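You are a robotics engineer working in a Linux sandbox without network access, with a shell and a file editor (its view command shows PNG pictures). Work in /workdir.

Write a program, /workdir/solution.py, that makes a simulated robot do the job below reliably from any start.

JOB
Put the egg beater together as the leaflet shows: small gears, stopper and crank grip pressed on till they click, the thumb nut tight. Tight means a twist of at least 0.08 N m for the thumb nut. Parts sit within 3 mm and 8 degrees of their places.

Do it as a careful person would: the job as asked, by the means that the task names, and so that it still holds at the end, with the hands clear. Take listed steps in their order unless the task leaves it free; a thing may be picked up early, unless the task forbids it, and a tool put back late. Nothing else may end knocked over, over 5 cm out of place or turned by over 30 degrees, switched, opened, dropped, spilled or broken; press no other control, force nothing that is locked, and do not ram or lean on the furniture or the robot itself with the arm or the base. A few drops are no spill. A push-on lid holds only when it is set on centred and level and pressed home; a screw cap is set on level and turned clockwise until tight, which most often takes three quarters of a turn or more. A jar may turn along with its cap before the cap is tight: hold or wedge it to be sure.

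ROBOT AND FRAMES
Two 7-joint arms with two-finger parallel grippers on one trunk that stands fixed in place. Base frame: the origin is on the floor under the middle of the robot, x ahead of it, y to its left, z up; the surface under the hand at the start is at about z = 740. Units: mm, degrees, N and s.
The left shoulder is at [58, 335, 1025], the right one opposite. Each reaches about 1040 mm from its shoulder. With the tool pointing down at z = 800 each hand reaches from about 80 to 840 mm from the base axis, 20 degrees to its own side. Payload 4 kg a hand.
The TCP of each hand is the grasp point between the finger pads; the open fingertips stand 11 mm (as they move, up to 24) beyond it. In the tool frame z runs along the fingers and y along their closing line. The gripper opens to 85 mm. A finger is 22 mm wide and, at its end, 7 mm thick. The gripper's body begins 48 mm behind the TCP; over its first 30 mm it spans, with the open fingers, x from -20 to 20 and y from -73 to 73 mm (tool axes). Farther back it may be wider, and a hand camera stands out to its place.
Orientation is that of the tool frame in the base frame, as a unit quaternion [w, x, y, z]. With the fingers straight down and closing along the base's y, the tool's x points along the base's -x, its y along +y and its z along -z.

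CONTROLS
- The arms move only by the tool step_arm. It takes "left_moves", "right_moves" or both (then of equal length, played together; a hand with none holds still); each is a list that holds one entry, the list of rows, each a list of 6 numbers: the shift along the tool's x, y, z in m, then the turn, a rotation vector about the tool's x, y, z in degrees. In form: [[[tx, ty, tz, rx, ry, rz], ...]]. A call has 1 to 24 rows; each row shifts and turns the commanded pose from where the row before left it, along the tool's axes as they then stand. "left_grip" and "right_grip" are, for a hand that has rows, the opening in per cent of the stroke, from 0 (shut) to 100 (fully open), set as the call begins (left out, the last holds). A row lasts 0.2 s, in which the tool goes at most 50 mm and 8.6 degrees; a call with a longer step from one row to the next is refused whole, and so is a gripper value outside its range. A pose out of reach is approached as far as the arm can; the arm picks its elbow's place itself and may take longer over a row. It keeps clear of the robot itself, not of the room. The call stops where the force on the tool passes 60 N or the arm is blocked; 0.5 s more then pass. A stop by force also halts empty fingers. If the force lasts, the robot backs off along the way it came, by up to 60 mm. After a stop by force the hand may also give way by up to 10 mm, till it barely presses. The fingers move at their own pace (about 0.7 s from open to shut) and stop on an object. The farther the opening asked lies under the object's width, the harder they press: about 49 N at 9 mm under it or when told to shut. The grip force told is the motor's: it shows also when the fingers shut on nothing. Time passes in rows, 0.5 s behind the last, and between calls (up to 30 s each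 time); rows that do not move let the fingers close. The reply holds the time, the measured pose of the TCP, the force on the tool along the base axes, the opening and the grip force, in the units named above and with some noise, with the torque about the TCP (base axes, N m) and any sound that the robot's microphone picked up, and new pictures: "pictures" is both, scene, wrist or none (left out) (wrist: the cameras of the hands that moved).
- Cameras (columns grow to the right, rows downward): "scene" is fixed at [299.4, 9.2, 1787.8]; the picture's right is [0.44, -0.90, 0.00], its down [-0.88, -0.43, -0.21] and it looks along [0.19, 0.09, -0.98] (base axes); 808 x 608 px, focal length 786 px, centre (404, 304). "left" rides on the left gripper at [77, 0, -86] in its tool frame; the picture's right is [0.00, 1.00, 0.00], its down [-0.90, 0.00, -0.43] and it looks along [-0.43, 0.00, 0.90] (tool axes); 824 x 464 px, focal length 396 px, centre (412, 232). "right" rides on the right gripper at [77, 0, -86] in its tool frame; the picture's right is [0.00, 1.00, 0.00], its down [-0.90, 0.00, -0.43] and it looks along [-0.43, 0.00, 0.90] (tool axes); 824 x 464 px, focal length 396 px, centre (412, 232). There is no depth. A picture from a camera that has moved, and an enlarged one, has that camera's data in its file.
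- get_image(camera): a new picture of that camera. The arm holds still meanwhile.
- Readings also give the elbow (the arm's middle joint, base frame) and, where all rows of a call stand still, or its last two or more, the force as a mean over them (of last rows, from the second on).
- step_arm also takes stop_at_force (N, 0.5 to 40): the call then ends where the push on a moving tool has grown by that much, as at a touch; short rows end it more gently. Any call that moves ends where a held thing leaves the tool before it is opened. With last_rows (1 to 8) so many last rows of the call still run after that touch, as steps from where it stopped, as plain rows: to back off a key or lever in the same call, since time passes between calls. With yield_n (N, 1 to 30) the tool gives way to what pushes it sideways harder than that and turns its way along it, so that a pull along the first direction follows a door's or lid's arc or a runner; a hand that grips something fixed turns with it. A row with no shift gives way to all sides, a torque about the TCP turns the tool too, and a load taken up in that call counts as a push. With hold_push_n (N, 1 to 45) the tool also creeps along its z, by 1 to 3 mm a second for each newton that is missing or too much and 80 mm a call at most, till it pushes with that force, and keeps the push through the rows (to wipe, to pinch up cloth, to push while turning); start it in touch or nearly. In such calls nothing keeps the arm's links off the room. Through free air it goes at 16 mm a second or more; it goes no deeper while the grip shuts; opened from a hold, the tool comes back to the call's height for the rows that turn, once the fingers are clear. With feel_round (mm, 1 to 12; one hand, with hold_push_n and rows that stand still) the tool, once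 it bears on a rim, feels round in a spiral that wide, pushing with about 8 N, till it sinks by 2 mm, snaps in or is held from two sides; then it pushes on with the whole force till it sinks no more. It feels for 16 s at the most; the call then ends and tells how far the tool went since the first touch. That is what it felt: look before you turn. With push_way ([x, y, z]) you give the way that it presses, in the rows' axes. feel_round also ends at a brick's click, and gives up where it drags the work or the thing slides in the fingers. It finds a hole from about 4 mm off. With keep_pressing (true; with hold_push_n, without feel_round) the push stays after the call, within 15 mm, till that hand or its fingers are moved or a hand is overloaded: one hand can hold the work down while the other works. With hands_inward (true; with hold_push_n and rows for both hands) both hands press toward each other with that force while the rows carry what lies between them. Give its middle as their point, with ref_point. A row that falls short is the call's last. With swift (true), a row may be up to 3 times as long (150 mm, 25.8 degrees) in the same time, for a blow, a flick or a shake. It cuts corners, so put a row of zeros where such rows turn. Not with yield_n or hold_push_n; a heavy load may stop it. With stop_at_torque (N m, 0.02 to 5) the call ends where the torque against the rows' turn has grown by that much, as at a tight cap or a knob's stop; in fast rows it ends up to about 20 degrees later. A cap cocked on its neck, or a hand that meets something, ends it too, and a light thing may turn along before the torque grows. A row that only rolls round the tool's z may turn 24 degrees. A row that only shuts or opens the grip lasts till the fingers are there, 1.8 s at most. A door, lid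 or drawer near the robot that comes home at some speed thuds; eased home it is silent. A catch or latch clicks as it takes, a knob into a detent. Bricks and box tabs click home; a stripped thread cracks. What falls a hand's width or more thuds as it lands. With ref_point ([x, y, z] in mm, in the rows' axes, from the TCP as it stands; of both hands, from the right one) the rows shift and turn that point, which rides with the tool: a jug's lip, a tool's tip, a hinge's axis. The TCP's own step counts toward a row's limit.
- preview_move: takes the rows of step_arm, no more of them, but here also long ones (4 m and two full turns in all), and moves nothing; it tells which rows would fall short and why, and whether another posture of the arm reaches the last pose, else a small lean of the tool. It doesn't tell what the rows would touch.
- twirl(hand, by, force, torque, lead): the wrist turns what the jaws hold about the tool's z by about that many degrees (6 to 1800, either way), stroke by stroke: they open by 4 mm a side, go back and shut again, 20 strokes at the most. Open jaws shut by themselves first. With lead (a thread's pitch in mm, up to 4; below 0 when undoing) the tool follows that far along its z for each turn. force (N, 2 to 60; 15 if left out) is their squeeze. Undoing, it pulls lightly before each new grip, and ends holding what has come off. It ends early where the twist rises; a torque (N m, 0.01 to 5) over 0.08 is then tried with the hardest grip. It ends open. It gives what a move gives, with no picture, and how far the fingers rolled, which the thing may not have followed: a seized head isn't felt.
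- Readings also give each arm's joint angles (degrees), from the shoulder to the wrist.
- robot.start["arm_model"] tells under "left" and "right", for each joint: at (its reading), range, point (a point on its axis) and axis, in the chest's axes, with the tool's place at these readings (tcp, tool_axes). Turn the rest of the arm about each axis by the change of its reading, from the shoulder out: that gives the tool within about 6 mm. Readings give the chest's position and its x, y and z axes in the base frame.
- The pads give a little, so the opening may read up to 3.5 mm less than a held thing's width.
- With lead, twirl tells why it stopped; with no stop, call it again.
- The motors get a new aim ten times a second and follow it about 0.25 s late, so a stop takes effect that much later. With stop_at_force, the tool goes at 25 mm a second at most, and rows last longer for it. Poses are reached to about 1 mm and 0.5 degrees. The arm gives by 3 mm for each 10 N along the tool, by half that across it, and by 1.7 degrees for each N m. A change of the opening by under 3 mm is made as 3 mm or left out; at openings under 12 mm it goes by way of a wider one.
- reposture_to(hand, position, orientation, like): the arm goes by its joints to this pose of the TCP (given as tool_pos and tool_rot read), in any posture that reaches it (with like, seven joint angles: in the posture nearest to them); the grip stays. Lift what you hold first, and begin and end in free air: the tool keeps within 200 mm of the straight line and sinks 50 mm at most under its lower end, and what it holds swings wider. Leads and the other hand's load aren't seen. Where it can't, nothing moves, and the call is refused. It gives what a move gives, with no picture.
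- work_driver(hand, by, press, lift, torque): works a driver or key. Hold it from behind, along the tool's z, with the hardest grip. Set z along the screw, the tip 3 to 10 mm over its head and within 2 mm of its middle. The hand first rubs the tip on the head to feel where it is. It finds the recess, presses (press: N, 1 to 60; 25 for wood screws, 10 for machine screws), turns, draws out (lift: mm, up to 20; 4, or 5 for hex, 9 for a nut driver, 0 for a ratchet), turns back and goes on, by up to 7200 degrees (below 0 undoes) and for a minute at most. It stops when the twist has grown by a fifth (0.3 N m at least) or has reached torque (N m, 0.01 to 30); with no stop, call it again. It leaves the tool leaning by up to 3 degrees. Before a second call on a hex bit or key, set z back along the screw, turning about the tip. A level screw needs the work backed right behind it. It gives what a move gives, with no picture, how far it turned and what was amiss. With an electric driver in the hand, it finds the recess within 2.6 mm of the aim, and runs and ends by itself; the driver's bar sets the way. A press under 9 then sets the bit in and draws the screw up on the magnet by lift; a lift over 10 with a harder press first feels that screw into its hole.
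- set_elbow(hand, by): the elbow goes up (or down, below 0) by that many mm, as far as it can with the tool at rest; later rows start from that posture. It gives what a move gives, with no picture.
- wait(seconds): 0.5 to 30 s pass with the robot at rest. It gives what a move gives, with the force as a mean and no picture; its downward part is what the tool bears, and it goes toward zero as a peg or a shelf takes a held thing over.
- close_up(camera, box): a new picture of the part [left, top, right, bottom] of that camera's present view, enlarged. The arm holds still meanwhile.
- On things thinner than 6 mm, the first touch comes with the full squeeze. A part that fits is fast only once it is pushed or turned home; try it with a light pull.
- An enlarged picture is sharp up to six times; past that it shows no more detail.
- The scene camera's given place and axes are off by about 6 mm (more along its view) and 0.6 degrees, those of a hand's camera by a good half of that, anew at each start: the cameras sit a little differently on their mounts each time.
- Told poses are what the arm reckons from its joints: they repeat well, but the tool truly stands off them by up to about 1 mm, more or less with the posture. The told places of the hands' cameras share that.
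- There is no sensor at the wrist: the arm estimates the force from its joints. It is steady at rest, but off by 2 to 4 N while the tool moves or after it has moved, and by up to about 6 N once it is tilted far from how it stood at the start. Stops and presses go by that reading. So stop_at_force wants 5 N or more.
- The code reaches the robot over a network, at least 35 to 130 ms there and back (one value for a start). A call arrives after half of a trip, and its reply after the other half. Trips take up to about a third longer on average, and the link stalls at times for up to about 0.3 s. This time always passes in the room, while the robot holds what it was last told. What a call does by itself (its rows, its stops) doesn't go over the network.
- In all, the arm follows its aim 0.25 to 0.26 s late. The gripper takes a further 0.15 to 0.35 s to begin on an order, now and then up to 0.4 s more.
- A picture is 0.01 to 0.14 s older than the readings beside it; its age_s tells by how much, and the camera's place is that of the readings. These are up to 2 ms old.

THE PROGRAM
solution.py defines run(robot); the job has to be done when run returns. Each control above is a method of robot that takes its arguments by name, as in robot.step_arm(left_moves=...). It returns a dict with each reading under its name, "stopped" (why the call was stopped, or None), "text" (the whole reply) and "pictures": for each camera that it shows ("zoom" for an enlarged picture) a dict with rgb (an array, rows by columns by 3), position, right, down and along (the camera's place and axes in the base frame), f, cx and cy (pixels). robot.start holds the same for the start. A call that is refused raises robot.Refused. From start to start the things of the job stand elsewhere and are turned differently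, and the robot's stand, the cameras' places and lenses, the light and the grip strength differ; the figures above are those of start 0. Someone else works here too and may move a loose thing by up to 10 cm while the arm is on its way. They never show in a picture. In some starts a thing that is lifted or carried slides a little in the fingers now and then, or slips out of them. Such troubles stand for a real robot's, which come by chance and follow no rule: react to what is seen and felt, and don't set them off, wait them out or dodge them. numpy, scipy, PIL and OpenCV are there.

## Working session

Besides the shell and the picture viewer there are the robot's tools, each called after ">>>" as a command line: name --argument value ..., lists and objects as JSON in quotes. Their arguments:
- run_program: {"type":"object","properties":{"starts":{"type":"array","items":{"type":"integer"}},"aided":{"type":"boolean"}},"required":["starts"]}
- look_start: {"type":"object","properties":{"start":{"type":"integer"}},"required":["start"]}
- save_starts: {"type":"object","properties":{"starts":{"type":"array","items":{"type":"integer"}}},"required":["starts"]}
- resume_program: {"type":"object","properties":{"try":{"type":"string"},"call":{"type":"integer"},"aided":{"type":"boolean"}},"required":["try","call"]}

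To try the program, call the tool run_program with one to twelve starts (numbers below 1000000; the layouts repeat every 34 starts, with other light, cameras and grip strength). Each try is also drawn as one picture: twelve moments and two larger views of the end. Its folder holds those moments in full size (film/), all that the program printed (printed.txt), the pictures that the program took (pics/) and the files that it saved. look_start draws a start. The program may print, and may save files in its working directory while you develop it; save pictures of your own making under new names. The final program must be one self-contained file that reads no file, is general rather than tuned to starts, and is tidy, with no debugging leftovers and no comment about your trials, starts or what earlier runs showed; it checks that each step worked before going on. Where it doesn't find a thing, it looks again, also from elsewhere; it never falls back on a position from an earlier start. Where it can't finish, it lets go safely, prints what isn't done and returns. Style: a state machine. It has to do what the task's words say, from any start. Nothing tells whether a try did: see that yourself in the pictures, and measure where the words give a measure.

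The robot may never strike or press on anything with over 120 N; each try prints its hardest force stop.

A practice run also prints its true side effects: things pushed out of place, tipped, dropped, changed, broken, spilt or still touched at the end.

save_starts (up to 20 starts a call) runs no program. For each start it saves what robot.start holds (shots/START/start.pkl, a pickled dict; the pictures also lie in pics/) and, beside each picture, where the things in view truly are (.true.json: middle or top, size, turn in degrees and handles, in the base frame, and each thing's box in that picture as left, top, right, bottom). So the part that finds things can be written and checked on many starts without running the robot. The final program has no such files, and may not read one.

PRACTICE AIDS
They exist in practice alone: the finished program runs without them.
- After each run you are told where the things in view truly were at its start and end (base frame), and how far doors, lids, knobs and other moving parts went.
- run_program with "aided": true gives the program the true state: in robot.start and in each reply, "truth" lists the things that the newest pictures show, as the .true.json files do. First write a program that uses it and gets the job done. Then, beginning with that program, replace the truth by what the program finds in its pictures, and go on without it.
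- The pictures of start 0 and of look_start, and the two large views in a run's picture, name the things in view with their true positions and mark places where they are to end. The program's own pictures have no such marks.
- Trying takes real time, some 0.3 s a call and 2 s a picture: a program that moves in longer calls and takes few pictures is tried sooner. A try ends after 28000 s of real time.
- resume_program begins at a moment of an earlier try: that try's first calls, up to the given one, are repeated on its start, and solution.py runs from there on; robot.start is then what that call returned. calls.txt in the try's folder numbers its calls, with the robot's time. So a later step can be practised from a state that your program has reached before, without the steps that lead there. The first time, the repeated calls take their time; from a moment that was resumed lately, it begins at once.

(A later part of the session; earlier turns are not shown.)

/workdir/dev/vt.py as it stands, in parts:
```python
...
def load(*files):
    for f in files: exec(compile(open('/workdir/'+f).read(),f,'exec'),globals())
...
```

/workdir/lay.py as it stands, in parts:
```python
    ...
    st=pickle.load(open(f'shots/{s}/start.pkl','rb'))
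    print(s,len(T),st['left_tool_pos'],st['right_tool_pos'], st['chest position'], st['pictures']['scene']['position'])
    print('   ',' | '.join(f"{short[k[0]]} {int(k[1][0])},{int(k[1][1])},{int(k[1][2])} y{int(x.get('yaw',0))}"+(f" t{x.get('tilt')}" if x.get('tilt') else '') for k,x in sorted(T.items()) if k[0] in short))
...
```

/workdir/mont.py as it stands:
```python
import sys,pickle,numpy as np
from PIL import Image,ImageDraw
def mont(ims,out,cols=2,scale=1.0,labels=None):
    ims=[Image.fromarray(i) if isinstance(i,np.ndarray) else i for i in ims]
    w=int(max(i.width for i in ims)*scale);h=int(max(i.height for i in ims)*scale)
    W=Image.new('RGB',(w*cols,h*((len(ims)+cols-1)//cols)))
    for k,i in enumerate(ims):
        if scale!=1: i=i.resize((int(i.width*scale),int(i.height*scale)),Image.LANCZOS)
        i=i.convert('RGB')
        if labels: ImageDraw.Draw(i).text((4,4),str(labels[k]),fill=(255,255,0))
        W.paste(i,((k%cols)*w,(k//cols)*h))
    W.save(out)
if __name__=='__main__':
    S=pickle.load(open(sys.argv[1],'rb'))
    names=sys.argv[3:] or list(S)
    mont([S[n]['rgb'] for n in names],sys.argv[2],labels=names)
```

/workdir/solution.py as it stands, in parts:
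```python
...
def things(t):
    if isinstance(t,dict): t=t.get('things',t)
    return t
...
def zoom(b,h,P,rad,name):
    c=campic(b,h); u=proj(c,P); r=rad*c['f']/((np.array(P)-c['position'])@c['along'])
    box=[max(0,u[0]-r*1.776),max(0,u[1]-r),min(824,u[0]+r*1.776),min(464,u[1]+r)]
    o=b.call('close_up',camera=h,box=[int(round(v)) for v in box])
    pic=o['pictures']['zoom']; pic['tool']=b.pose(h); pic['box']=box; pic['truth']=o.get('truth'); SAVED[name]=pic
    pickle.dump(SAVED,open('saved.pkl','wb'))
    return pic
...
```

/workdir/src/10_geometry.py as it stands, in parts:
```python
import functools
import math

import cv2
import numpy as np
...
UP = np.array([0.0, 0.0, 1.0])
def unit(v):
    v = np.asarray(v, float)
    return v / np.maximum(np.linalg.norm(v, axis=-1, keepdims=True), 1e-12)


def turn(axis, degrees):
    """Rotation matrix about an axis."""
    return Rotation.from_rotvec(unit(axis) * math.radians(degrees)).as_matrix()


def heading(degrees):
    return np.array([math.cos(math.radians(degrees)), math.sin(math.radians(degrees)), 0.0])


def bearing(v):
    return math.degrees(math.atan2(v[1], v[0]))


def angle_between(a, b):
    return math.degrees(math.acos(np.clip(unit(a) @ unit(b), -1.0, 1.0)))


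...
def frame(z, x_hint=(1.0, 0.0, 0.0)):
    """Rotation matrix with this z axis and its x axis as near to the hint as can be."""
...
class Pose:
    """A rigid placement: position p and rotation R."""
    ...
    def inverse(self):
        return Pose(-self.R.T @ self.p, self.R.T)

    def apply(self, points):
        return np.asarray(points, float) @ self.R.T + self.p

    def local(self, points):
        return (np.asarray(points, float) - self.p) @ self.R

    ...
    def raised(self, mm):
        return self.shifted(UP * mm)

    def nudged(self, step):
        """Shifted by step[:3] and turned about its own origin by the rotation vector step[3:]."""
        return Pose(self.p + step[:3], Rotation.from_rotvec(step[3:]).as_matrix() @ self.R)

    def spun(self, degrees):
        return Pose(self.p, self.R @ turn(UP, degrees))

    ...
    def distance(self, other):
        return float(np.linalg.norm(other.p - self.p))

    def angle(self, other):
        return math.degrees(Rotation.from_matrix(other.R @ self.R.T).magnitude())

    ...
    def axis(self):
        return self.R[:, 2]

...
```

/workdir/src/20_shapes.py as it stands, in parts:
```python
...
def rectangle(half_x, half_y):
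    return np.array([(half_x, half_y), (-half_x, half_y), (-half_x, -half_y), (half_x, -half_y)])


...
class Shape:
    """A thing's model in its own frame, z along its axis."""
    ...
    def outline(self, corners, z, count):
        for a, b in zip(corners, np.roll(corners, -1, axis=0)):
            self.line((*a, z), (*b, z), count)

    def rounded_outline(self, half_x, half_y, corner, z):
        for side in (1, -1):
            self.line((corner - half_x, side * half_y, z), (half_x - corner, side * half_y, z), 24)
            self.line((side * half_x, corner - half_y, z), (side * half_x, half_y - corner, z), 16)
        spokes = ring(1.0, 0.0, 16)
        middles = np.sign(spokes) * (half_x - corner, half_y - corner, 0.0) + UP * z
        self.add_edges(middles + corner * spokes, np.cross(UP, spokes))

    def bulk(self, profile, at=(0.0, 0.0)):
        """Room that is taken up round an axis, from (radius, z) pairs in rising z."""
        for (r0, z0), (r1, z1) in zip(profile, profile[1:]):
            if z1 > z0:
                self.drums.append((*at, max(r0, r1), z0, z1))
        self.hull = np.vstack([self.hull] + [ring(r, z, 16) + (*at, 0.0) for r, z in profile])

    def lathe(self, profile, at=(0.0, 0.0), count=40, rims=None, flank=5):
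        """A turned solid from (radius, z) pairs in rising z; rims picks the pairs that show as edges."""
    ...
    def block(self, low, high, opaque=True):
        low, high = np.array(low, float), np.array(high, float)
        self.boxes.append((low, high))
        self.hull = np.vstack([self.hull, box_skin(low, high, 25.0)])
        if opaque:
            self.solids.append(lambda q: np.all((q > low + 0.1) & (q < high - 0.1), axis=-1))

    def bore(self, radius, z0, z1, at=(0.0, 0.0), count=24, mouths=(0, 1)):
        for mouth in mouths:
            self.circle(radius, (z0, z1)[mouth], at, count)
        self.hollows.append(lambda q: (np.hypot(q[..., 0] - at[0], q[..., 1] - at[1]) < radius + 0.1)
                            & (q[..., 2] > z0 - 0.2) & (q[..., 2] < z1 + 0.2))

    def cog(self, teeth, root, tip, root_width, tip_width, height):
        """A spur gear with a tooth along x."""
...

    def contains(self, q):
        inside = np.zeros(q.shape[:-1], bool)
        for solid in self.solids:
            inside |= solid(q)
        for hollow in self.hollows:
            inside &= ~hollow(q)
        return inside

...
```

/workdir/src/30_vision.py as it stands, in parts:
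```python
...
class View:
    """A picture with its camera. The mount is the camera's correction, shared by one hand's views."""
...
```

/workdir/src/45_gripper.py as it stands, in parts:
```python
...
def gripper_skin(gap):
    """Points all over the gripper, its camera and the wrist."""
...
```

View /workdir/v/a.png

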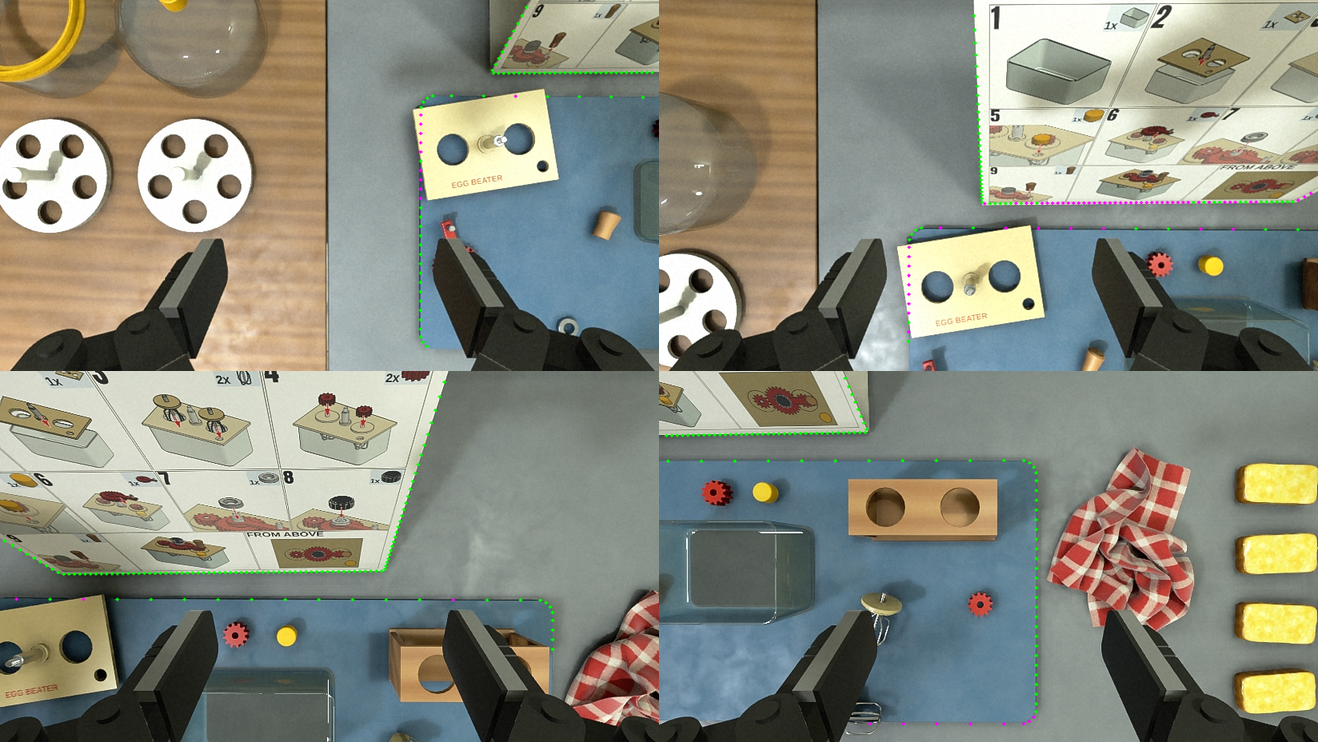

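```bash
cd /workdir
cat > src/40_kit.py <<'EOF'


# ---------------------------------------------------------------------------
# The kit and what stands round it
# ---------------------------------------------------------------------------

TABLE = 740.0
MAT_THICKNESS = 8.0
MAT = TABLE + MAT_THICKNESS
WHISK_X = 44.0
FILLER = (69.0, -40.0)
CRANK_LENGTH = 58.0


def mat_shape():
    shape = Shape(180)
    shape.rounded_outline(170, 367.5, 20, MAT_THICKNESS, 60)
    shape.block((-170, -367.5, 0), (170, 367.5, MAT_THICKNESS))
    return shape


def leaflet_shape():
    """The leaflet leans back from its foot, which lies along y."""
    shape = Shape(360)
    corners = [(0, -210, 2.4), (0, 210, 2.4), (150, 210, 262), (150, -210, 262)]
    for a, b in zip(corners, corners[1:] + corners[:1]):
        shape.line(a, b, 40)
    for step in range(12):
        shape.block((12.5 * step - 3, -215, 22 * step), (200, 215, 22 * step + 26), opaque=False)
    return shape


def stand_shape():
    shape = Shape(180)
    shape.outline(rectangle(80, 30), 69, 24)
    shape.outline(rectangle(80, 30), 63.5, 8)
    shape.block((-80, -30, 63.5), (80, 30, 69))
    shape.block((-80, -34, 0), (80, 34, 6))
    for side in (-1, 1):
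        shape.bore(21.1, 63.5, 69, (40 * side, 0), 40)
        shape.block((76 * side - 4, -30, 0), (76 * side + 4, 30, 63.5))
    return shape


def tub_shape():
    shape = Shape(180)
    shape.rounded_outline(85, 55, 15, 78.5, 20)
    shape.rounded_outline(82.6, 52.6, 12.6, 78.5, 20)
    shape.rounded_outline(80, 50, 10, 0.3, 20)
    for side in (-1, 1):
        shape.block((-85, 53.7 * side - 1.3, 0), (85, 53.7 * side + 1.3, 80), opaque=False)
        shape.block((83.7 * side - 1.3, -55, 0), (83.7 * side + 1.3, 55, 80), opaque=False)
    return shape


def deck_shape():
    """The origin is the middle of the top face."""
    shape = Shape(360)
    shape.outline(rectangle(87, 60), 0, 24)
    shape.outline(rectangle(87, 60), -4.8, 12)
    shape.block((-87, -60, -4.8), (87, 60, 0))
    shape.block((-80, -50, -11), (80, 50, -4.8), opaque=False)
    for side in (-1, 1):
        shape.bore(21, -4.8, 0, (WHISK_X * side, 0), 40)
    shape.bore(7.9, -4.8, 0, FILLER, 20)
    shape.lathe([(12, 0), (12, 4)], count=24, flank=2)
    shape.lathe([(7, 4), (7, 30.7), (6, 31.7)], count=20, rims=(1, 2), flank=8)
    shape.lathe([(4, 31.7), (4, 40.7), (3, 41.7)], count=12, rims=(2,), flank=3)
    return shape


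def whisk_shape():
    """The origin is under the flange; the stub points along z."""
    shape = Shape()
    shape.lathe([(18.5, -5), (20.35, -3), (20.35, 0), (23.95, 0), (23.95, 3.7)], rims=(0, 1, 3, 4), count=48, flank=2)
    shape.lathe([(4, 3.7), (4, 15), (3, 16)], count=16, rims=(1, 2), flank=6)
    shape.lathe([(1.9, -58), (1.9, -5)], rims=(), flank=20)
    shape.bulk([(6, -62), (17, -52), (17, -25), (8, -12)])
    return shape


def gear_shape():
    shape = Shape(30)
    shape.cog(12, 12.05, 15.64, 3.9, 2.35, 12.4)
    shape.bore(4.4, 0, 12.4, count=32)
    return shape


def stopper_shape():
    shape = Shape()
    shape.lathe([(5.9, 0), (7.6, 1.7), (7.6, 5), (12, 5), (12, 17), (11, 18)], rims=(0, 1, 3, 4))
    return shape


def wheel_shape():
    """The crank points along x."""
    shape = Shape(360)
    shape.cog(26, 28.17, 31.68, 4.3, 2.3, 10.85)
    shape.lathe([(14.9, 10.85), (14.9, 18.9)], flank=2)
    shape.bore(7.41, 0, 18.9, count=32)
    shape.block((10, -6.7, 14.5), (65.8, 6.7, 18))
    for z in (14.5, 18):
        shape.line((65.8, -6.7, z), (65.8, 6.7, z), 4)
        for y in (-6.7, 6.7):
            shape.line((15, y, z), (65.8, y, z), 12)
    shape.lathe([(4, 18), (4, 31.85), (3, 32.85)], at=(CRANK_LENGTH, 0), count=16, rims=(1, 2), flank=4)
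    return shape


def collar_shape():
    shape = Shape()
    shape.lathe([(12.3, 0), (13, 0.7), (13, 6.35), (12.3, 7.05)], rims=(1, 2), flank=3)
    shape.bore(7.5, 0, 7.05, count=40)
    return shape


def nut_shape():
    shape = Shape()
    shape.lathe([(15.05, 0), (15.05, 13.5), (13.05, 15.5)], flank=3)
    shape.bore(4.5, 0, 13, mouths=(0,))
    return shape


def grip_shape():
    """The bored, narrow end is at the origin."""
    shape = Shape()
    shape.lathe([(8.4, 0), (9.03, 0.65), (9.08, 14.7), (10.3, 23.4), (11.52, 32.1), (9.5, 34.1)],
                rims=(1, 4, 5), count=32, flank=6)
    shape.bore(4.36, 0, 15, mouths=(0,))
    return shape


@dataclass(frozen=True, eq=False)
class Hold:
    """A round stretch of a part that the pads can take: its width, and its ends along the axis."""
    width: float
    low: float
    high: float
    leans: tuple = (0, 10, 20, 30, 40)
    penalty: float = 0.0


@dataclass(frozen=True, eq=False)
class Kind:
    name: str
    shape: Shape
    colour: str = ""
    rests: tuple = (0,)
    holds: tuple = ()


STEEP = (0, 10, 20, 30, 40, 50, 60, 70)
MAT_KIND = Kind("mat", mat_shape())
LEAFLET = Kind("leaflet", leaflet_shape())
STAND = Kind("whisk stand", stand_shape(), "brown")
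TUB = Kind("tub", tub_shape())
DECK = Kind("deck", deck_shape(), "straw", holds=(Hold(14, 8, 30),))
WHISK = Kind("whisk", whisk_shape(), "straw", (79, 150),
             (Hold(8, 5.2, 15, STEEP), Hold(48, -3, 3.7, STEEP + (110, 120, 130, 140), 2.0)))
GEAR = Kind("small gear", gear_shape(), "red", (0, 90), (Hold(31, 2, 12, STEEP),))
STOPPER = Kind("stopper", stopper_shape(), "yellow", (0, 90, 180), (Hold(24, 7, 17, STEEP),))
WHEEL = Kind("crank wheel", wheel_shape(), "red", (0,), (Hold(30, 12.2, 19), Hold(63, 2.5, 11, penalty=0.5)))
COLLAR = Kind("collar", collar_shape(), "steel", (0, 90), (Hold(26, 1.3, 6.5, STEEP),))
NUT = Kind("thumb nut", nut_shape(), "black", (0, 90, 180), (Hold(30, 3, 13.5, STEEP),))
GRIP = Kind("crank grip", grip_shape(), "brown", (0, 86, 180), (Hold(23, 18, 32, STEEP),))


@dataclass(eq=False)
class Thing:
    kind: Kind
    pose: Pose

    @property
    def shape(self):
        return self.kind.shape

    @property
    def hull(self):
        return self.pose.apply(self.shape.hull)

    @property
    def middle(self):
        return self.pose.apply(self.shape.middle)
EOF
python3 - <<'EOF'
p='/workdir/src/20_shapes.py'
s=open(p).read()
s=s.replace('''    def rounded_outline(self, half_x, half_y, corner, z):
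        for side in (1, -1):
            self.line((corner - half_x, side * half_y, z), (half_x - corner, side * half_y, z), 24)
            self.line((side * half_x, corner - half_y, z), (side * half_x, half_y - corner, z), 16)
''','''    def rounded_outline(self, half_x, half_y, corner, z, count):
        for side in (1, -1):
            self.line((corner - half_x, side * half_y, z), (half_x - corner, side * half_y, z), count)
            self.line((side * half_x, corner - half_y, z), (side * half_x, half_y - corner, z), count)
''')
s=s.replace('''    def contains(self, q):''','''    @functools.cached_property
    def middle(self):
        return (self.hull.min(axis=0) + self.hull.max(axis=0)) / 2

    @functools.cached_property
    def radius(self):
        return float(np.linalg.norm(self.hull - self.middle, axis=1).max())

    def contains(self, q):''')
open(p,'w').write(s)
p='/workdir/src/10_geometry.py'
s=open(p).read()
s=s.replace("import math\n","import math\nfrom dataclasses import dataclass\n",1)
open(p,'w').write(s)
EOF
cat > src/50_world.py <<'EOF'


# ---------------------------------------------------------------------------
# What is known to be on the table, and how near the gripper comes to it
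# ---------------------------------------------------------------------------

class Ground:
    """A grid of square cells over the part of the table that the arms can reach."""

    CELL = 4.0
    XS = np.arange(120.0, 1040.0, CELL)
    YS = np.arange(-800.0, 800.0, CELL)

    @classmethod
    def points(cls, z):
        x, y = np.meshgrid(cls.XS, cls.YS, indexing="ij")
        return np.stack([x, y, np.full_like(x, z)], axis=-1)

    @classmethod
    def read(cls, grid, points):
        i = np.clip(np.rint((points[..., 0] - cls.XS[0]) / cls.CELL), 0, len(cls.XS) - 1).astype(int)
        j = np.clip(np.rint((points[..., 1] - cls.YS[0]) / cls.CELL), 0, len(cls.YS) - 1).astype(int)
        return grid[i, j]


class World:
    """Things of known shape, and clutter of which only the ground plan is known."""

    FAR = 30.0
    CLUTTER_TOP = TABLE + 75.0

    def __init__(self):
        self.things = []
        self.to_clutter = np.full((len(Ground.XS), len(Ground.YS)), self.FAR, np.float32)

    def all(self, kind):
        return [thing for thing in self.things if thing.kind is kind]

    def the(self, kind):
        return next(iter(self.all(kind)), None)

    def set_clutter(self, cells):
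        self.to_clutter = Ground.CELL * cv2.distanceTransform((~cells).astype(np.uint8), cv2.DIST_L2, 3) - 1.0

    def floor(self, points):
        """The height of the mat or the table under each point."""
        mat = self.the(MAT_KIND)
        if mat is None:
            return np.full(np.shape(points)[:-1], MAT)
        on_mat = np.all(np.abs(mat.pose.local(points)[..., :2]) < mat.shape.hull.max(axis=0)[:2], axis=-1)
        return np.where(on_mat, MAT, TABLE)

    def distances(self, points, skip=(), ground=True):
        """Distance (up to FAR) from each point to the nearest thing."""
        nearest = np.minimum(np.maximum(Ground.read(self.to_clutter, points), points[:, 2] - self.CLUTTER_TOP),
                             self.FAR)
        if ground:
            nearest = np.minimum(nearest, points[:, 2] - TABLE)
        for thing in self.things:
            if thing in skip or (thing.kind is MAT_KIND and not ground):
                continue
            hull = thing.hull
            low, high = hull.min(axis=0) - self.FAR, hull.max(axis=0) + self.FAR
            near = np.flatnonzero(points[:, 2] < high[2])
            near = near[np.all((points[near] > low) & (points[near] < high), axis=1)]
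            nearest[near] = np.minimum(nearest[near], thing.shape.distance(thing.pose.local(points[near])))
        return nearest

    def clearance(self, poses, skin, skip=(), ground=True):
        """For each pose, how near a skin of points that is put there comes to anything."""
        result = []
        for first in range(0, len(poses), 100):
            points = np.concatenate([pose.apply(skin) for pose in poses[first:first + 100]])
            result.append(self.distances(points, skip, ground).reshape(-1, len(skin)).min(axis=1))
        return np.concatenate(result) if result else np.zeros(0)

    def in_sight(self, points, eye, skip=()):
        """The share of the points that nothing hides from an eye there."""
        steps = np.arange(6.0, 170.0, 3.0)[:, None]
        trails = points[:, None] + steps * unit(eye - points)[:, None]
        free = self.distances(trails.reshape(-1, 3), skip, ground=False).reshape(len(points), -1) > 0.5
        return float(free.all(axis=1).mean())
EOF
cat > src/60_arm.py <<'EOF'


# ---------------------------------------------------------------------------
# An arm with its gripper and its camera
# ---------------------------------------------------------------------------

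class Trouble(Exception):
    """A move or a step did not come out as planned."""


class OutOfReach(Trouble):
    pass


def sweep(start, goal, twist, count):
    """Poses on the straight way from start to goal, the tool rolling by twist on the way."""
    swing = Rotation.from_matrix(goal.R @ turn(UP, -twist) @ start.R.T).as_rotvec()
    return [start.nudged(share * np.concatenate([goal.p - start.p, swing])).spun(share * twist)
            for share in np.linspace(0.0, 1.0, count + 1)]


def twists(start, goal):
    """The rolls about the tool's axis that lead to the goal: the short way round, then the long way."""
    normal = np.cross(start.axis, goal.axis)
    swung = turn(normal, angle_between(start.axis, goal.axis)) @ start.R if normal.any() else start.R
    short = bearing((swung.T @ goal.R)[:, 0])
    return short, short - math.copysign(360.0, short)


def roof(heights):
    """The lowest concave line over evenly spaced heights."""
    line = np.array(heights, float)
    for i, j in itertools.combinations(range(len(line)), 2):
        line[i:j + 1] = np.maximum(line[i:j + 1], np.linspace(heights[i], heights[j], j - i + 1))
    return line


def row_between(a, b):
    vector = Rotation.from_matrix(a.R.T @ b.R).as_rotvec(degrees=True)
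    return [float(v) for v in (*(a.local(b.p) / 1000.0), *vector)]


class Arm:
    UPPER_ARM, FOREARM = 421.0, 314.0
    ELBOW_UP = [0, 20, 0, 80, 0, 80, 0]
    ROWS_A_CALL = 24
    TRAVEL_MARGIN = 18.0

    def __init__(self, robot, side, world):
        self.robot, self.side, self.world = robot, side, world
        self.outward = 1.0 if side == "left" else -1.0
        self.shoulder = np.array(robot.start["chest position"]) + robot.start["arm_model"][side]["point"][1]
        self.home = Pose((380.0, 520.0 * self.outward, 1070.0), frame(-UP, heading(0.0)))
        self.mount = Pose()
        self.load = None
        self.read(robot.start)

    def read(self, reply):
        w, x, y, z = reply[f"{self.side}_tool_rot"]
        self.tool = Pose(reply[f"{self.side}_tool_pos"], Rotation.from_quat([x, y, z, w]).as_matrix())
        self.gap = float(reply[f"{self.side}_finger_gap"])
        self.joints = np.array(reply[f"{self.side}_joint angles"], float)
        return reply

    # Reach

    def strain(self, pose):
        """0 for a pose that is easy with the elbow up, 1 at the edge of the arm's reach."""
        out = pose.p - WRIST_TO_TCP * pose.axis - self.shoulder
        span = float(np.linalg.norm(out))
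        way = out / span
        along = (self.UPPER_ARM ** 2 - self.FOREARM ** 2 + span ** 2) / (2 * span)
        elbow = along * way + math.sqrt(max(self.UPPER_ARM ** 2 - along ** 2, 0.0)) * unit(UP - way[2] * way)
        wrist_bend = angle_between(out - elbow, pose.axis)
        return max(0.0, (span - 620) / 105, (380 - span) / 100, (wrist_bend - 92) / 20, (200 - out[0]) / 100)

    def can_follow(self, poses):
        rows = [row_between(a, b) for a, b in zip([self.tool] + poses, poses)]
        try:
            reply = self.robot.preview_move(**{f"{self.side}_moves": [rows]})
        except self.robot.Refused:
            return False
        return "fall short" not in reply["text"]

    # Moves

    def step(self, rows, **options):
        """Run rows, in as many calls as they need; stop at the first call that is stopped."""
        if "opening" in options:
            options[f"{self.side}_grip"] = float(np.clip(100.0 * options.pop("opening") / STROKE, 0.0, 100.0))
        for first in range(0, len(rows), self.ROWS_A_CALL):
            batch = {f"{self.side}_moves": [rows[first:first + self.ROWS_A_CALL]]}
            reply = self.read(self.robot.step_arm(**batch, **options))
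            if reply["stopped"]:
                break
        return reply

    def follow(self, poses, stride=45.0, **options):
        """Go straight from pose to pose, pausing at sharp corners."""
        rows, last, way = [], self.tool, None
        for pose in poses:
            if pose.distance(last) > 5.0:
                if way is not None and angle_between(way, pose.p - last.p) > 45:
                    rows.append([0.0] * 6)
                way = pose.p - last.p
            count = max(1, math.ceil(max(pose.distance(last) / stride, pose.angle(last) / 8.4)))
            stops = [last.towards(pose, k / count) for k in range(count + 1)]
            rows += [row_between(a, b) for a, b in zip(stops, stops[1:])]
            last = pose
        return self.step(rows, **options)

    def go(self, poses, stride=45.0, **options):
        """Follow poses through free air, and make sure of arriving."""
        reply = self.follow(poses, stride, **options)
        if reply["stopped"]:
            raise Trouble(f"the {self.side} arm was stopped: {reply['stopped']}")
        if self.tool.distance(poses[-1]) > 6.0 or self.tool.angle(poses[-1]) > 4.0:
            raise OutOfReach(f"the {self.side} arm fell short")

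    def set_gap(self, opening):
        return self.step([[0.0] * 6], opening=opening)

    def skin(self):
        """Points all over the gripper and what it holds."""
        skin = gripper_skin(round(self.gap))
        return skin if self.load is None else np.vstack([skin, self.load.hull])

    def route(self, start, goal, twist, skin):
        """Corners of a way that rises as far as it must to clear what lies between."""
        count = int(np.clip(max(goal.distance(start) / 35, abs(twist) / 20, goal.angle(start) / 20), 2, 16))
        poses = sweep(start, goal, twist, count)
        rises, blocked = np.zeros(count + 1), np.arange(count + 1)
        while len(blocked) and rises.max() < 320:
            room = self.world.clearance([poses[k].raised(rises[k]) for k in blocked], skin)
            blocked = blocked[room < self.TRAVEL_MARGIN]
            rises[blocked] += 12.0
        padded = np.pad(rises, 1)
        rises = roof(np.maximum(rises, 0.6 * np.maximum(padded[:-2], padded[2:])))
        return [pose.raised(rise) for pose, rise in zip(poses, rises)] + [goal]

    def find_route(self, goal, onward, skin):
        for twist in twists(self.tool, goal):
            path = self.route(self.tool, goal, twist, skin)
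            if self.can_follow(path + list(onward)):
                return path
        return None

    def travel(self, goal, onward=(), opening=None):
        """Go to a pose in free air, in a posture from which the onward poses are in reach too."""
        skin, options = self.skin(), {}
        if opening is not None:
            skin, options = np.vstack([skin, gripper_skin(round(opening))]), {"opening": opening}
        path = self.find_route(goal, onward, skin)
        if path is None:
            self.go_home(tidy=True)
            path = self.find_route(goal, onward, skin)
        if path is None:
            raise OutOfReach(f"the {self.side} arm finds no way")
        self.go(path, 45.0 if self.load is None else 32.0, **options)

    def go_home(self, tidy=False):
        """Leave the work free, and straighten out a posture that has drifted."""
        if self.tool.distance(self.home) > 10.0 or self.tool.angle(self.home) > 5.0:
            path = self.find_route(self.home, (), self.skin())
            if path is None:
                self.follow([self.tool.raised(max(self.home.p[2] - self.tool.p[2], 1.0))])
            else:
                self.go(path)
        if tidy or self.tool.distance(self.home) > 10.0 or np.abs(self.joints[[2, 4]]).max() > 45.0:
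            x, y, z, w = Rotation.from_matrix(self.home.R).as_quat().tolist()
            try:
                self.read(self.robot.reposture_to(hand=self.side, position=self.home.p.tolist(),
                                                  orientation=[w, x, y, z], like=self.ELBOW_UP))
            except self.robot.Refused as refusal:
                raise OutOfReach(f"the {self.side} arm cannot get home") from refusal

    # Pictures

    def look(self, point=None, radius=None):
        """A picture from the hand's camera: all of it, or enlarged round a point."""
        if point is None:
            picture = self.robot.get_image(camera=self.side)["pictures"][self.side]
        else:
            picture = self.robot.close_up(camera=self.side, box=self.box_round(point, radius))["pictures"]["zoom"]
        return View(picture, self.mount, self.tool, self.gap)

    def box_round(self, point, radius):
        lens = self.robot.start["pictures"][self.side]
        size = np.array(lens["rgb"].shape[1::-1], float)
        x, y, depth = (self.tool @ CAMERA_IN_TOOL @ self.mount).local(point)
        scale = lens["f"] / max(depth, 20.0)
        half = size / 2 * np.clip(2 * radius * scale / size[1], 1 / 6, 1.0)
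        middle = np.clip((lens["cx"] + scale * x, lens["cy"] + scale * y), half, size - half)
        return [int(round(v)) for v in (*(middle - half), *(middle + half))]
EOF
sed -i 's/^import math$/import itertools\nimport math/' src/10_geometry.py
cat > src/70_views.py <<'EOF'


# ---------------------------------------------------------------------------
# Choosing where to look from
# ---------------------------------------------------------------------------

def slanted(slant, azimuth):
    """The unit vector that leans so many degrees from the vertical towards an azimuth."""
    return math.cos(math.radians(slant)) * UP + math.sin(math.radians(slant)) * heading(azimuth)


SIGHT_LINES = [UP] + [slanted(slant, azimuth) for slant in (15, 30, 45) for azimuth in range(0, 360, 30)]


def move_to_view(arm, point, distance, cost, thing=None):
    """Put the camera where it faces a point from that distance; cost rates a camera's pose."""
    world, choices = arm.world, []
    marks = point[None] if thing is None else (thing.hull[::max(1, len(thing.hull) // 12)] + point) / 2
    for back in SIGHT_LINES:
        hidden = 1.0 - world.in_sight(marks, point + distance * back, (thing,))
        for roll in range(0, 360, 30):
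            camera = Pose(point + distance * back, frame(-back, heading(roll)))
            tool = camera @ CAMERA_IN_TOOL.inverse()
            strain = arm.strain(tool)
            if strain < 0.95:
                effort = strain + angle_between(tool.axis, -UP) / 90 + tool.angle(arm.tool) / 200
                choices.append((cost(camera) + 6.0 * hidden + effort, tool))
    tries = 0
    for _, tool in sorted(choices, key=lambda choice: choice[0]):
        if world.clearance([tool], gripper_skin(round(STROKE)))[0] > Arm.TRAVEL_MARGIN:
            try:
                return arm.travel(tool, opening=STROKE if arm.load is None else None)
            except OutOfReach:
                tries += 1
                if tries == 3:
                    break
    raise OutOfReach(f"the {arm.side} camera cannot be brought over that place")


def overhead(camera):
    """Straight down, with the picture's top away from the robot."""
    return angle_between(camera.axis, -UP) / 12 + angle_between(camera.R[:, 0], heading(-90)) / 25


def towards(back):
    """A cost that asks for a view from one direction."""
    return lambda camera: angle_between(-camera.axis, back) / 15
EOF
cat > build.sh <<'EOF'
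#!/bin/bash
# usage: build.sh [dev files...]
cd /workdir; cat src/*.py "$@" > solution.py; python3 -m py_compile solution.py && wc -l solution.py
EOF
chmod +x build.sh
cat > dev/log.py <<'EOF'


# ---- dev: logging
import pickle, time, builtins
LOG=open('log.txt','w'); T0=time.time()
np.set_printoptions(precision=2,suppress=True,linewidth=200)
def log(*a): builtins.print(*a,file=LOG,flush=True)
def pack(v): return dict(jpg=cv2.imencode('.png',v.rgb)[1],told=(v.told.p,v.told.R),f=v.f,centre=v.centre,tool=None if v.tool is None else (v.tool.p,v.tool.R),gap=v.gap,side=getattr(v,'side',None),mount=(v.mount.p,v.mount.R))
EOF
cat > dev/e5.py <<'EOF'
def run(robot):
    world=World(); arms={s:Arm(robot,s,world) for s in ('left','right')}
    T={t['name']:t for t in robot.start['truth']}
    c=np.array(T['egg beater board']['centre'],float); c[2]=MAT
    if 'egg beater leaflet' in T:
        l=T['egg beater leaflet']; R=turn(UP,l['yaw']+90); world.things.append(Thing(LEAFLET,Pose(np.array([*l['centre'][:2],740])-R[:,0]*95.5,R)))
    out=[]
    arms['right'].go_home()
    for side in ('left','right'):
        a=arms[side]; sg=a.outward
        for p in [np.array([500,130*sg-30,MAT])]+[c+(u,v*sg,0) for u,v in ((140,150),(-20,370),(-140,190))]:
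            move_to_view(a,p,420,overhead)
            v=a.look(); v.side=side; out.append(pack(v)); log(side,p,v.camera.p,v.camera.axis,a.joints)
        a.go_home()
    pickle.dump(out,open('survey.pkl','wb')); log('real',time.time()-T0)
EOF
./build.sh dev/log.py dev/e5.py
```

```text
1019 solution.py
```

>>> run_program --starts '[11]' --aided true

```text
start 11: the program ran to its end; ended at 37 s after 33 calls; force stops 0; side effects: none; picture: runs/011_start11/film.png
truly, at the start (base frame, mm): beater tub middle [746.0, -98.0, 788.0], turned -89.0 degrees; gear deck middle [699.0, 89.0, 774.0], turned 94.0 degrees; whisk head middle [505.0, -246.0, 767.0], turned 114.0 degrees; whisk head middle [578.0, -87.0, 767.0], turned -122.0 degrees; crank wheel middle [526.0, 204.0, 764.0], turned -31.0 degrees; steel collar middle [641.0, -145.0, 751.0], turned 79.0 degrees; small gear middle [744.0, -453.0, 754.0], turned -25.0 degrees; small gear middle [785.0, -338.0, 752.0], turned -169.0 degrees; thumb nut middle [564.0, -344.0, 756.0], turned 21.0 degrees; crank grip middle [551.0, -288.0, 758.0], turned -81.0 degrees; filler stopper middle [416.0, 34.0, 749.0], turned -21.0 degrees; whisk stand middle [709.0, -324.0, 782.0], turned -89.0 degrees; red napkin middle [656.0, -622.0, 756.0], its own corners [[617.0, -650.0, 741.0], [561.0, -584.0, 741.0], [637.0, -526.0, 750.0], [766.0, -711.0, 741.0]], 27% lying open; egg beater board middle [605.0, -91.0, 744.0], turned -89.0 degrees
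truly, at the end (base frame, mm): beater tub middle [746.0, -98.0, 788.0], turned -89.0 degrees; gear deck middle [699.0, 89.0, 774.0], turned 94.0 degrees; whisk head middle [505.0, -246.0, 767.0], turned 114.0 degrees; whisk head middle [578.0, -87.0, 767.0], turned -122.0 degrees; crank wheel middle [526.0, 204.0, 764.0], turned -31.0 degrees; steel collar middle [641.0, -145.0, 751.0], turned 79.0 degrees; small gear middle [744.0, -453.0, 754.0], turned -25.0 degrees; small gear middle [785.0, -338.0, 752.0], turned -169.0 degrees; thumb nut middle [564.0, -344.0, 756.0], turned 21.0 degrees; crank grip middle [551.0, -288.0, 758.0], turned -81.0 degrees; filler stopper middle [416.0, 34.0, 749.0], turned -21.0 degrees; red napkin middle [656.0, -622.0, 756.0], its own corners [[617.0, -650.0, 741.0], [561.0, -584.0, 741.0], [637.0, -526.0, 750.0], [766.0, -711.0, 741.0]], 27% lying open; egg carrier middle [675.0, 525.0, 770.0], turned -90.0 degrees; egg bread half middle [480.0, -815.0, 748.0], turned -86.0 degrees
```

```bash
cd /workdir; cat runs/011_start11/log.txt; cat >> dev/vt.py <<'EOF'
import glob,json
def load_all(upto='99'): load(*[f[9:] for f in sorted(glob.glob('/workdir/src/*.py')) if f[13:15]<=upto])
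def unpack(d,mounts=None):
    R=d['told'][1]
    pic=dict(rgb=cv2.imdecode(d['jpg'],1),right=R[:,0],down=R[:,1],along=R[:,2],position=d['told'][0],f=d['f'],cx=d['centre'][0]+.5,cy=d['centre'][1]+.5)
    v=View(pic,mounts[d['side']] if mounts else Pose(*d['mount']),Pose(*d['tool']) if d['tool'] else None,d['gap']); v.side=d['side']; return v
def truth(s):
    T={}
    for c in ('scene','left','right'):
        for t in json.load(open(f'/workdir/shots/{s%34}/pics/000_{c}.true.json'))['things']: T[(t['name'],tuple(t['centre']))]=t
    return list(T.values())
EOF
python3 - <<'EOF'
exec(open('/workdir/dev/vt.py').read()); load_all()
V=[unpack(d) for d in pickle.load(open('/workdir/runs/011_start11/survey.pkl','rb'))]
mont([v.rgb for v in V],'/workdir/v/a.png',3,0.55)
EOF
```

```text
left [500. 100. 748.] [ 499.2   99.7 1169.7] [ 0.  0. -1.] [ 39.3   8.3  -0.4 101.1  20.4  52.  -49.4]
left [745.  59. 748.] [ 743.8   59.6 1168.3] [ 0.  0. -1.] [ 27.6  40.    0.4  52.2  12.4  65.2 -30.3]
left [585. 279. 748.] [ 583.2  277.8 1169.3] [-0.  0. -1.] [  7.8   9.   -0.3 100.3   5.   45.6 -11. ]
left [465.  99. 748.] [ 463.9   98.6 1168.9] [ 0.  0. -1.] [ 32.7   5.6 -12.3 104.5  23.7  53.7 -56.3]
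right [ 500. -160.  748.] [ 498.9 -159.7 1166.9] [-0.  0. -1.] [ 31.1   3.8  -0.3 106.3  17.1  49.  -40.4]
right [ 745. -241.  748.] [ 743.7 -240.9 1167.7] [ 0. -0. -1.] [12.9 30.8  5.9 68.4  1.2 55.6 -9. ]
right [ 585. -461.  748.] [ 583.4 -460.1 1167.9] [-0.  0. -1.] [-16.6  11.4   4.4  97.1 -12.9  48.2  27.3]
right [ 465. -281.  748.] [ 463.1 -280.3 1167. ] [ 0. -0. -1.] [ -0.5  -7.  -10.3 116.6   4.5  45.2 -12.5]
real 31.662921905517578
```

View /workdir/v/a.png

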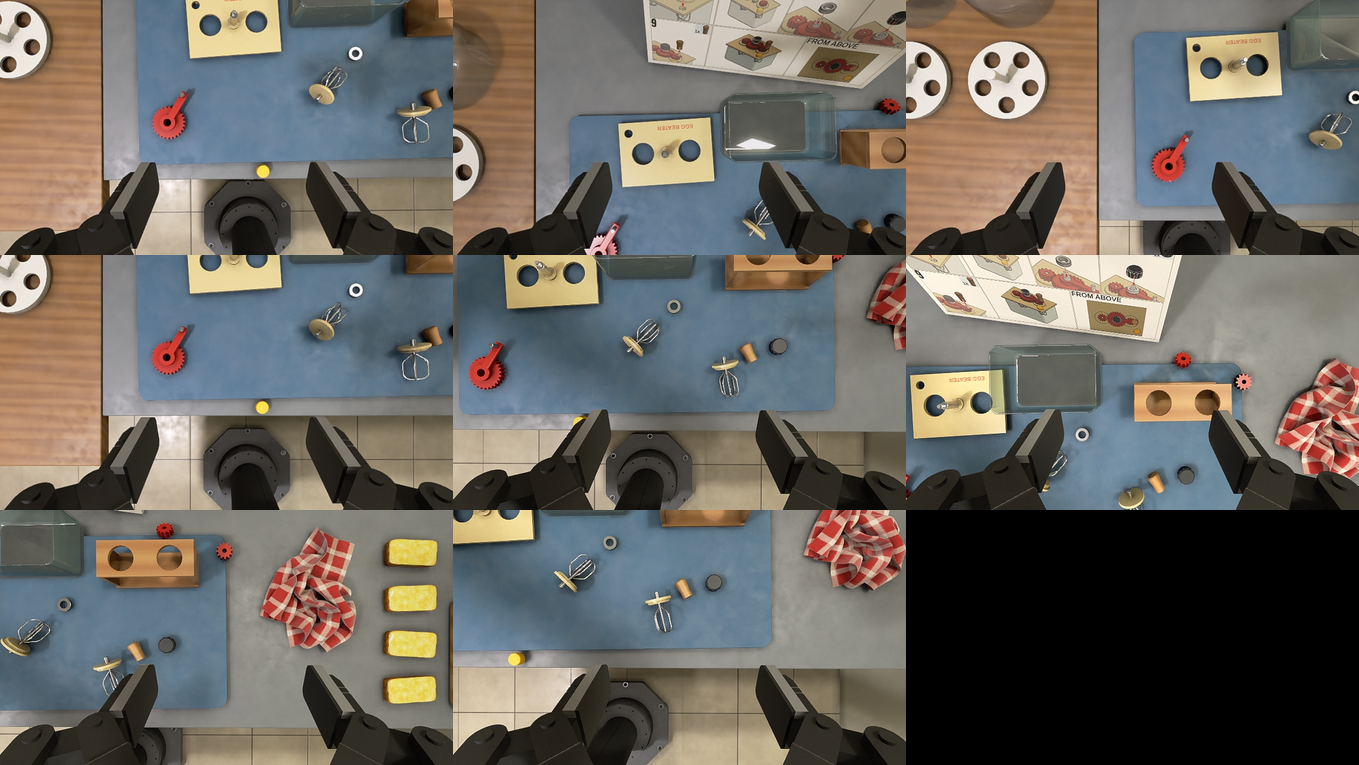

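```bash
cd /workdir; sed -i 's/np.array(\[500,130\*sg-30,MAT\])/np.array([570,150*sg-30,MAT])/; s/(-140,190)/(-120,170)/' dev/e5.py; ./build.sh dev/log.py dev/e5.py
```

```text
1019 solution.py
```

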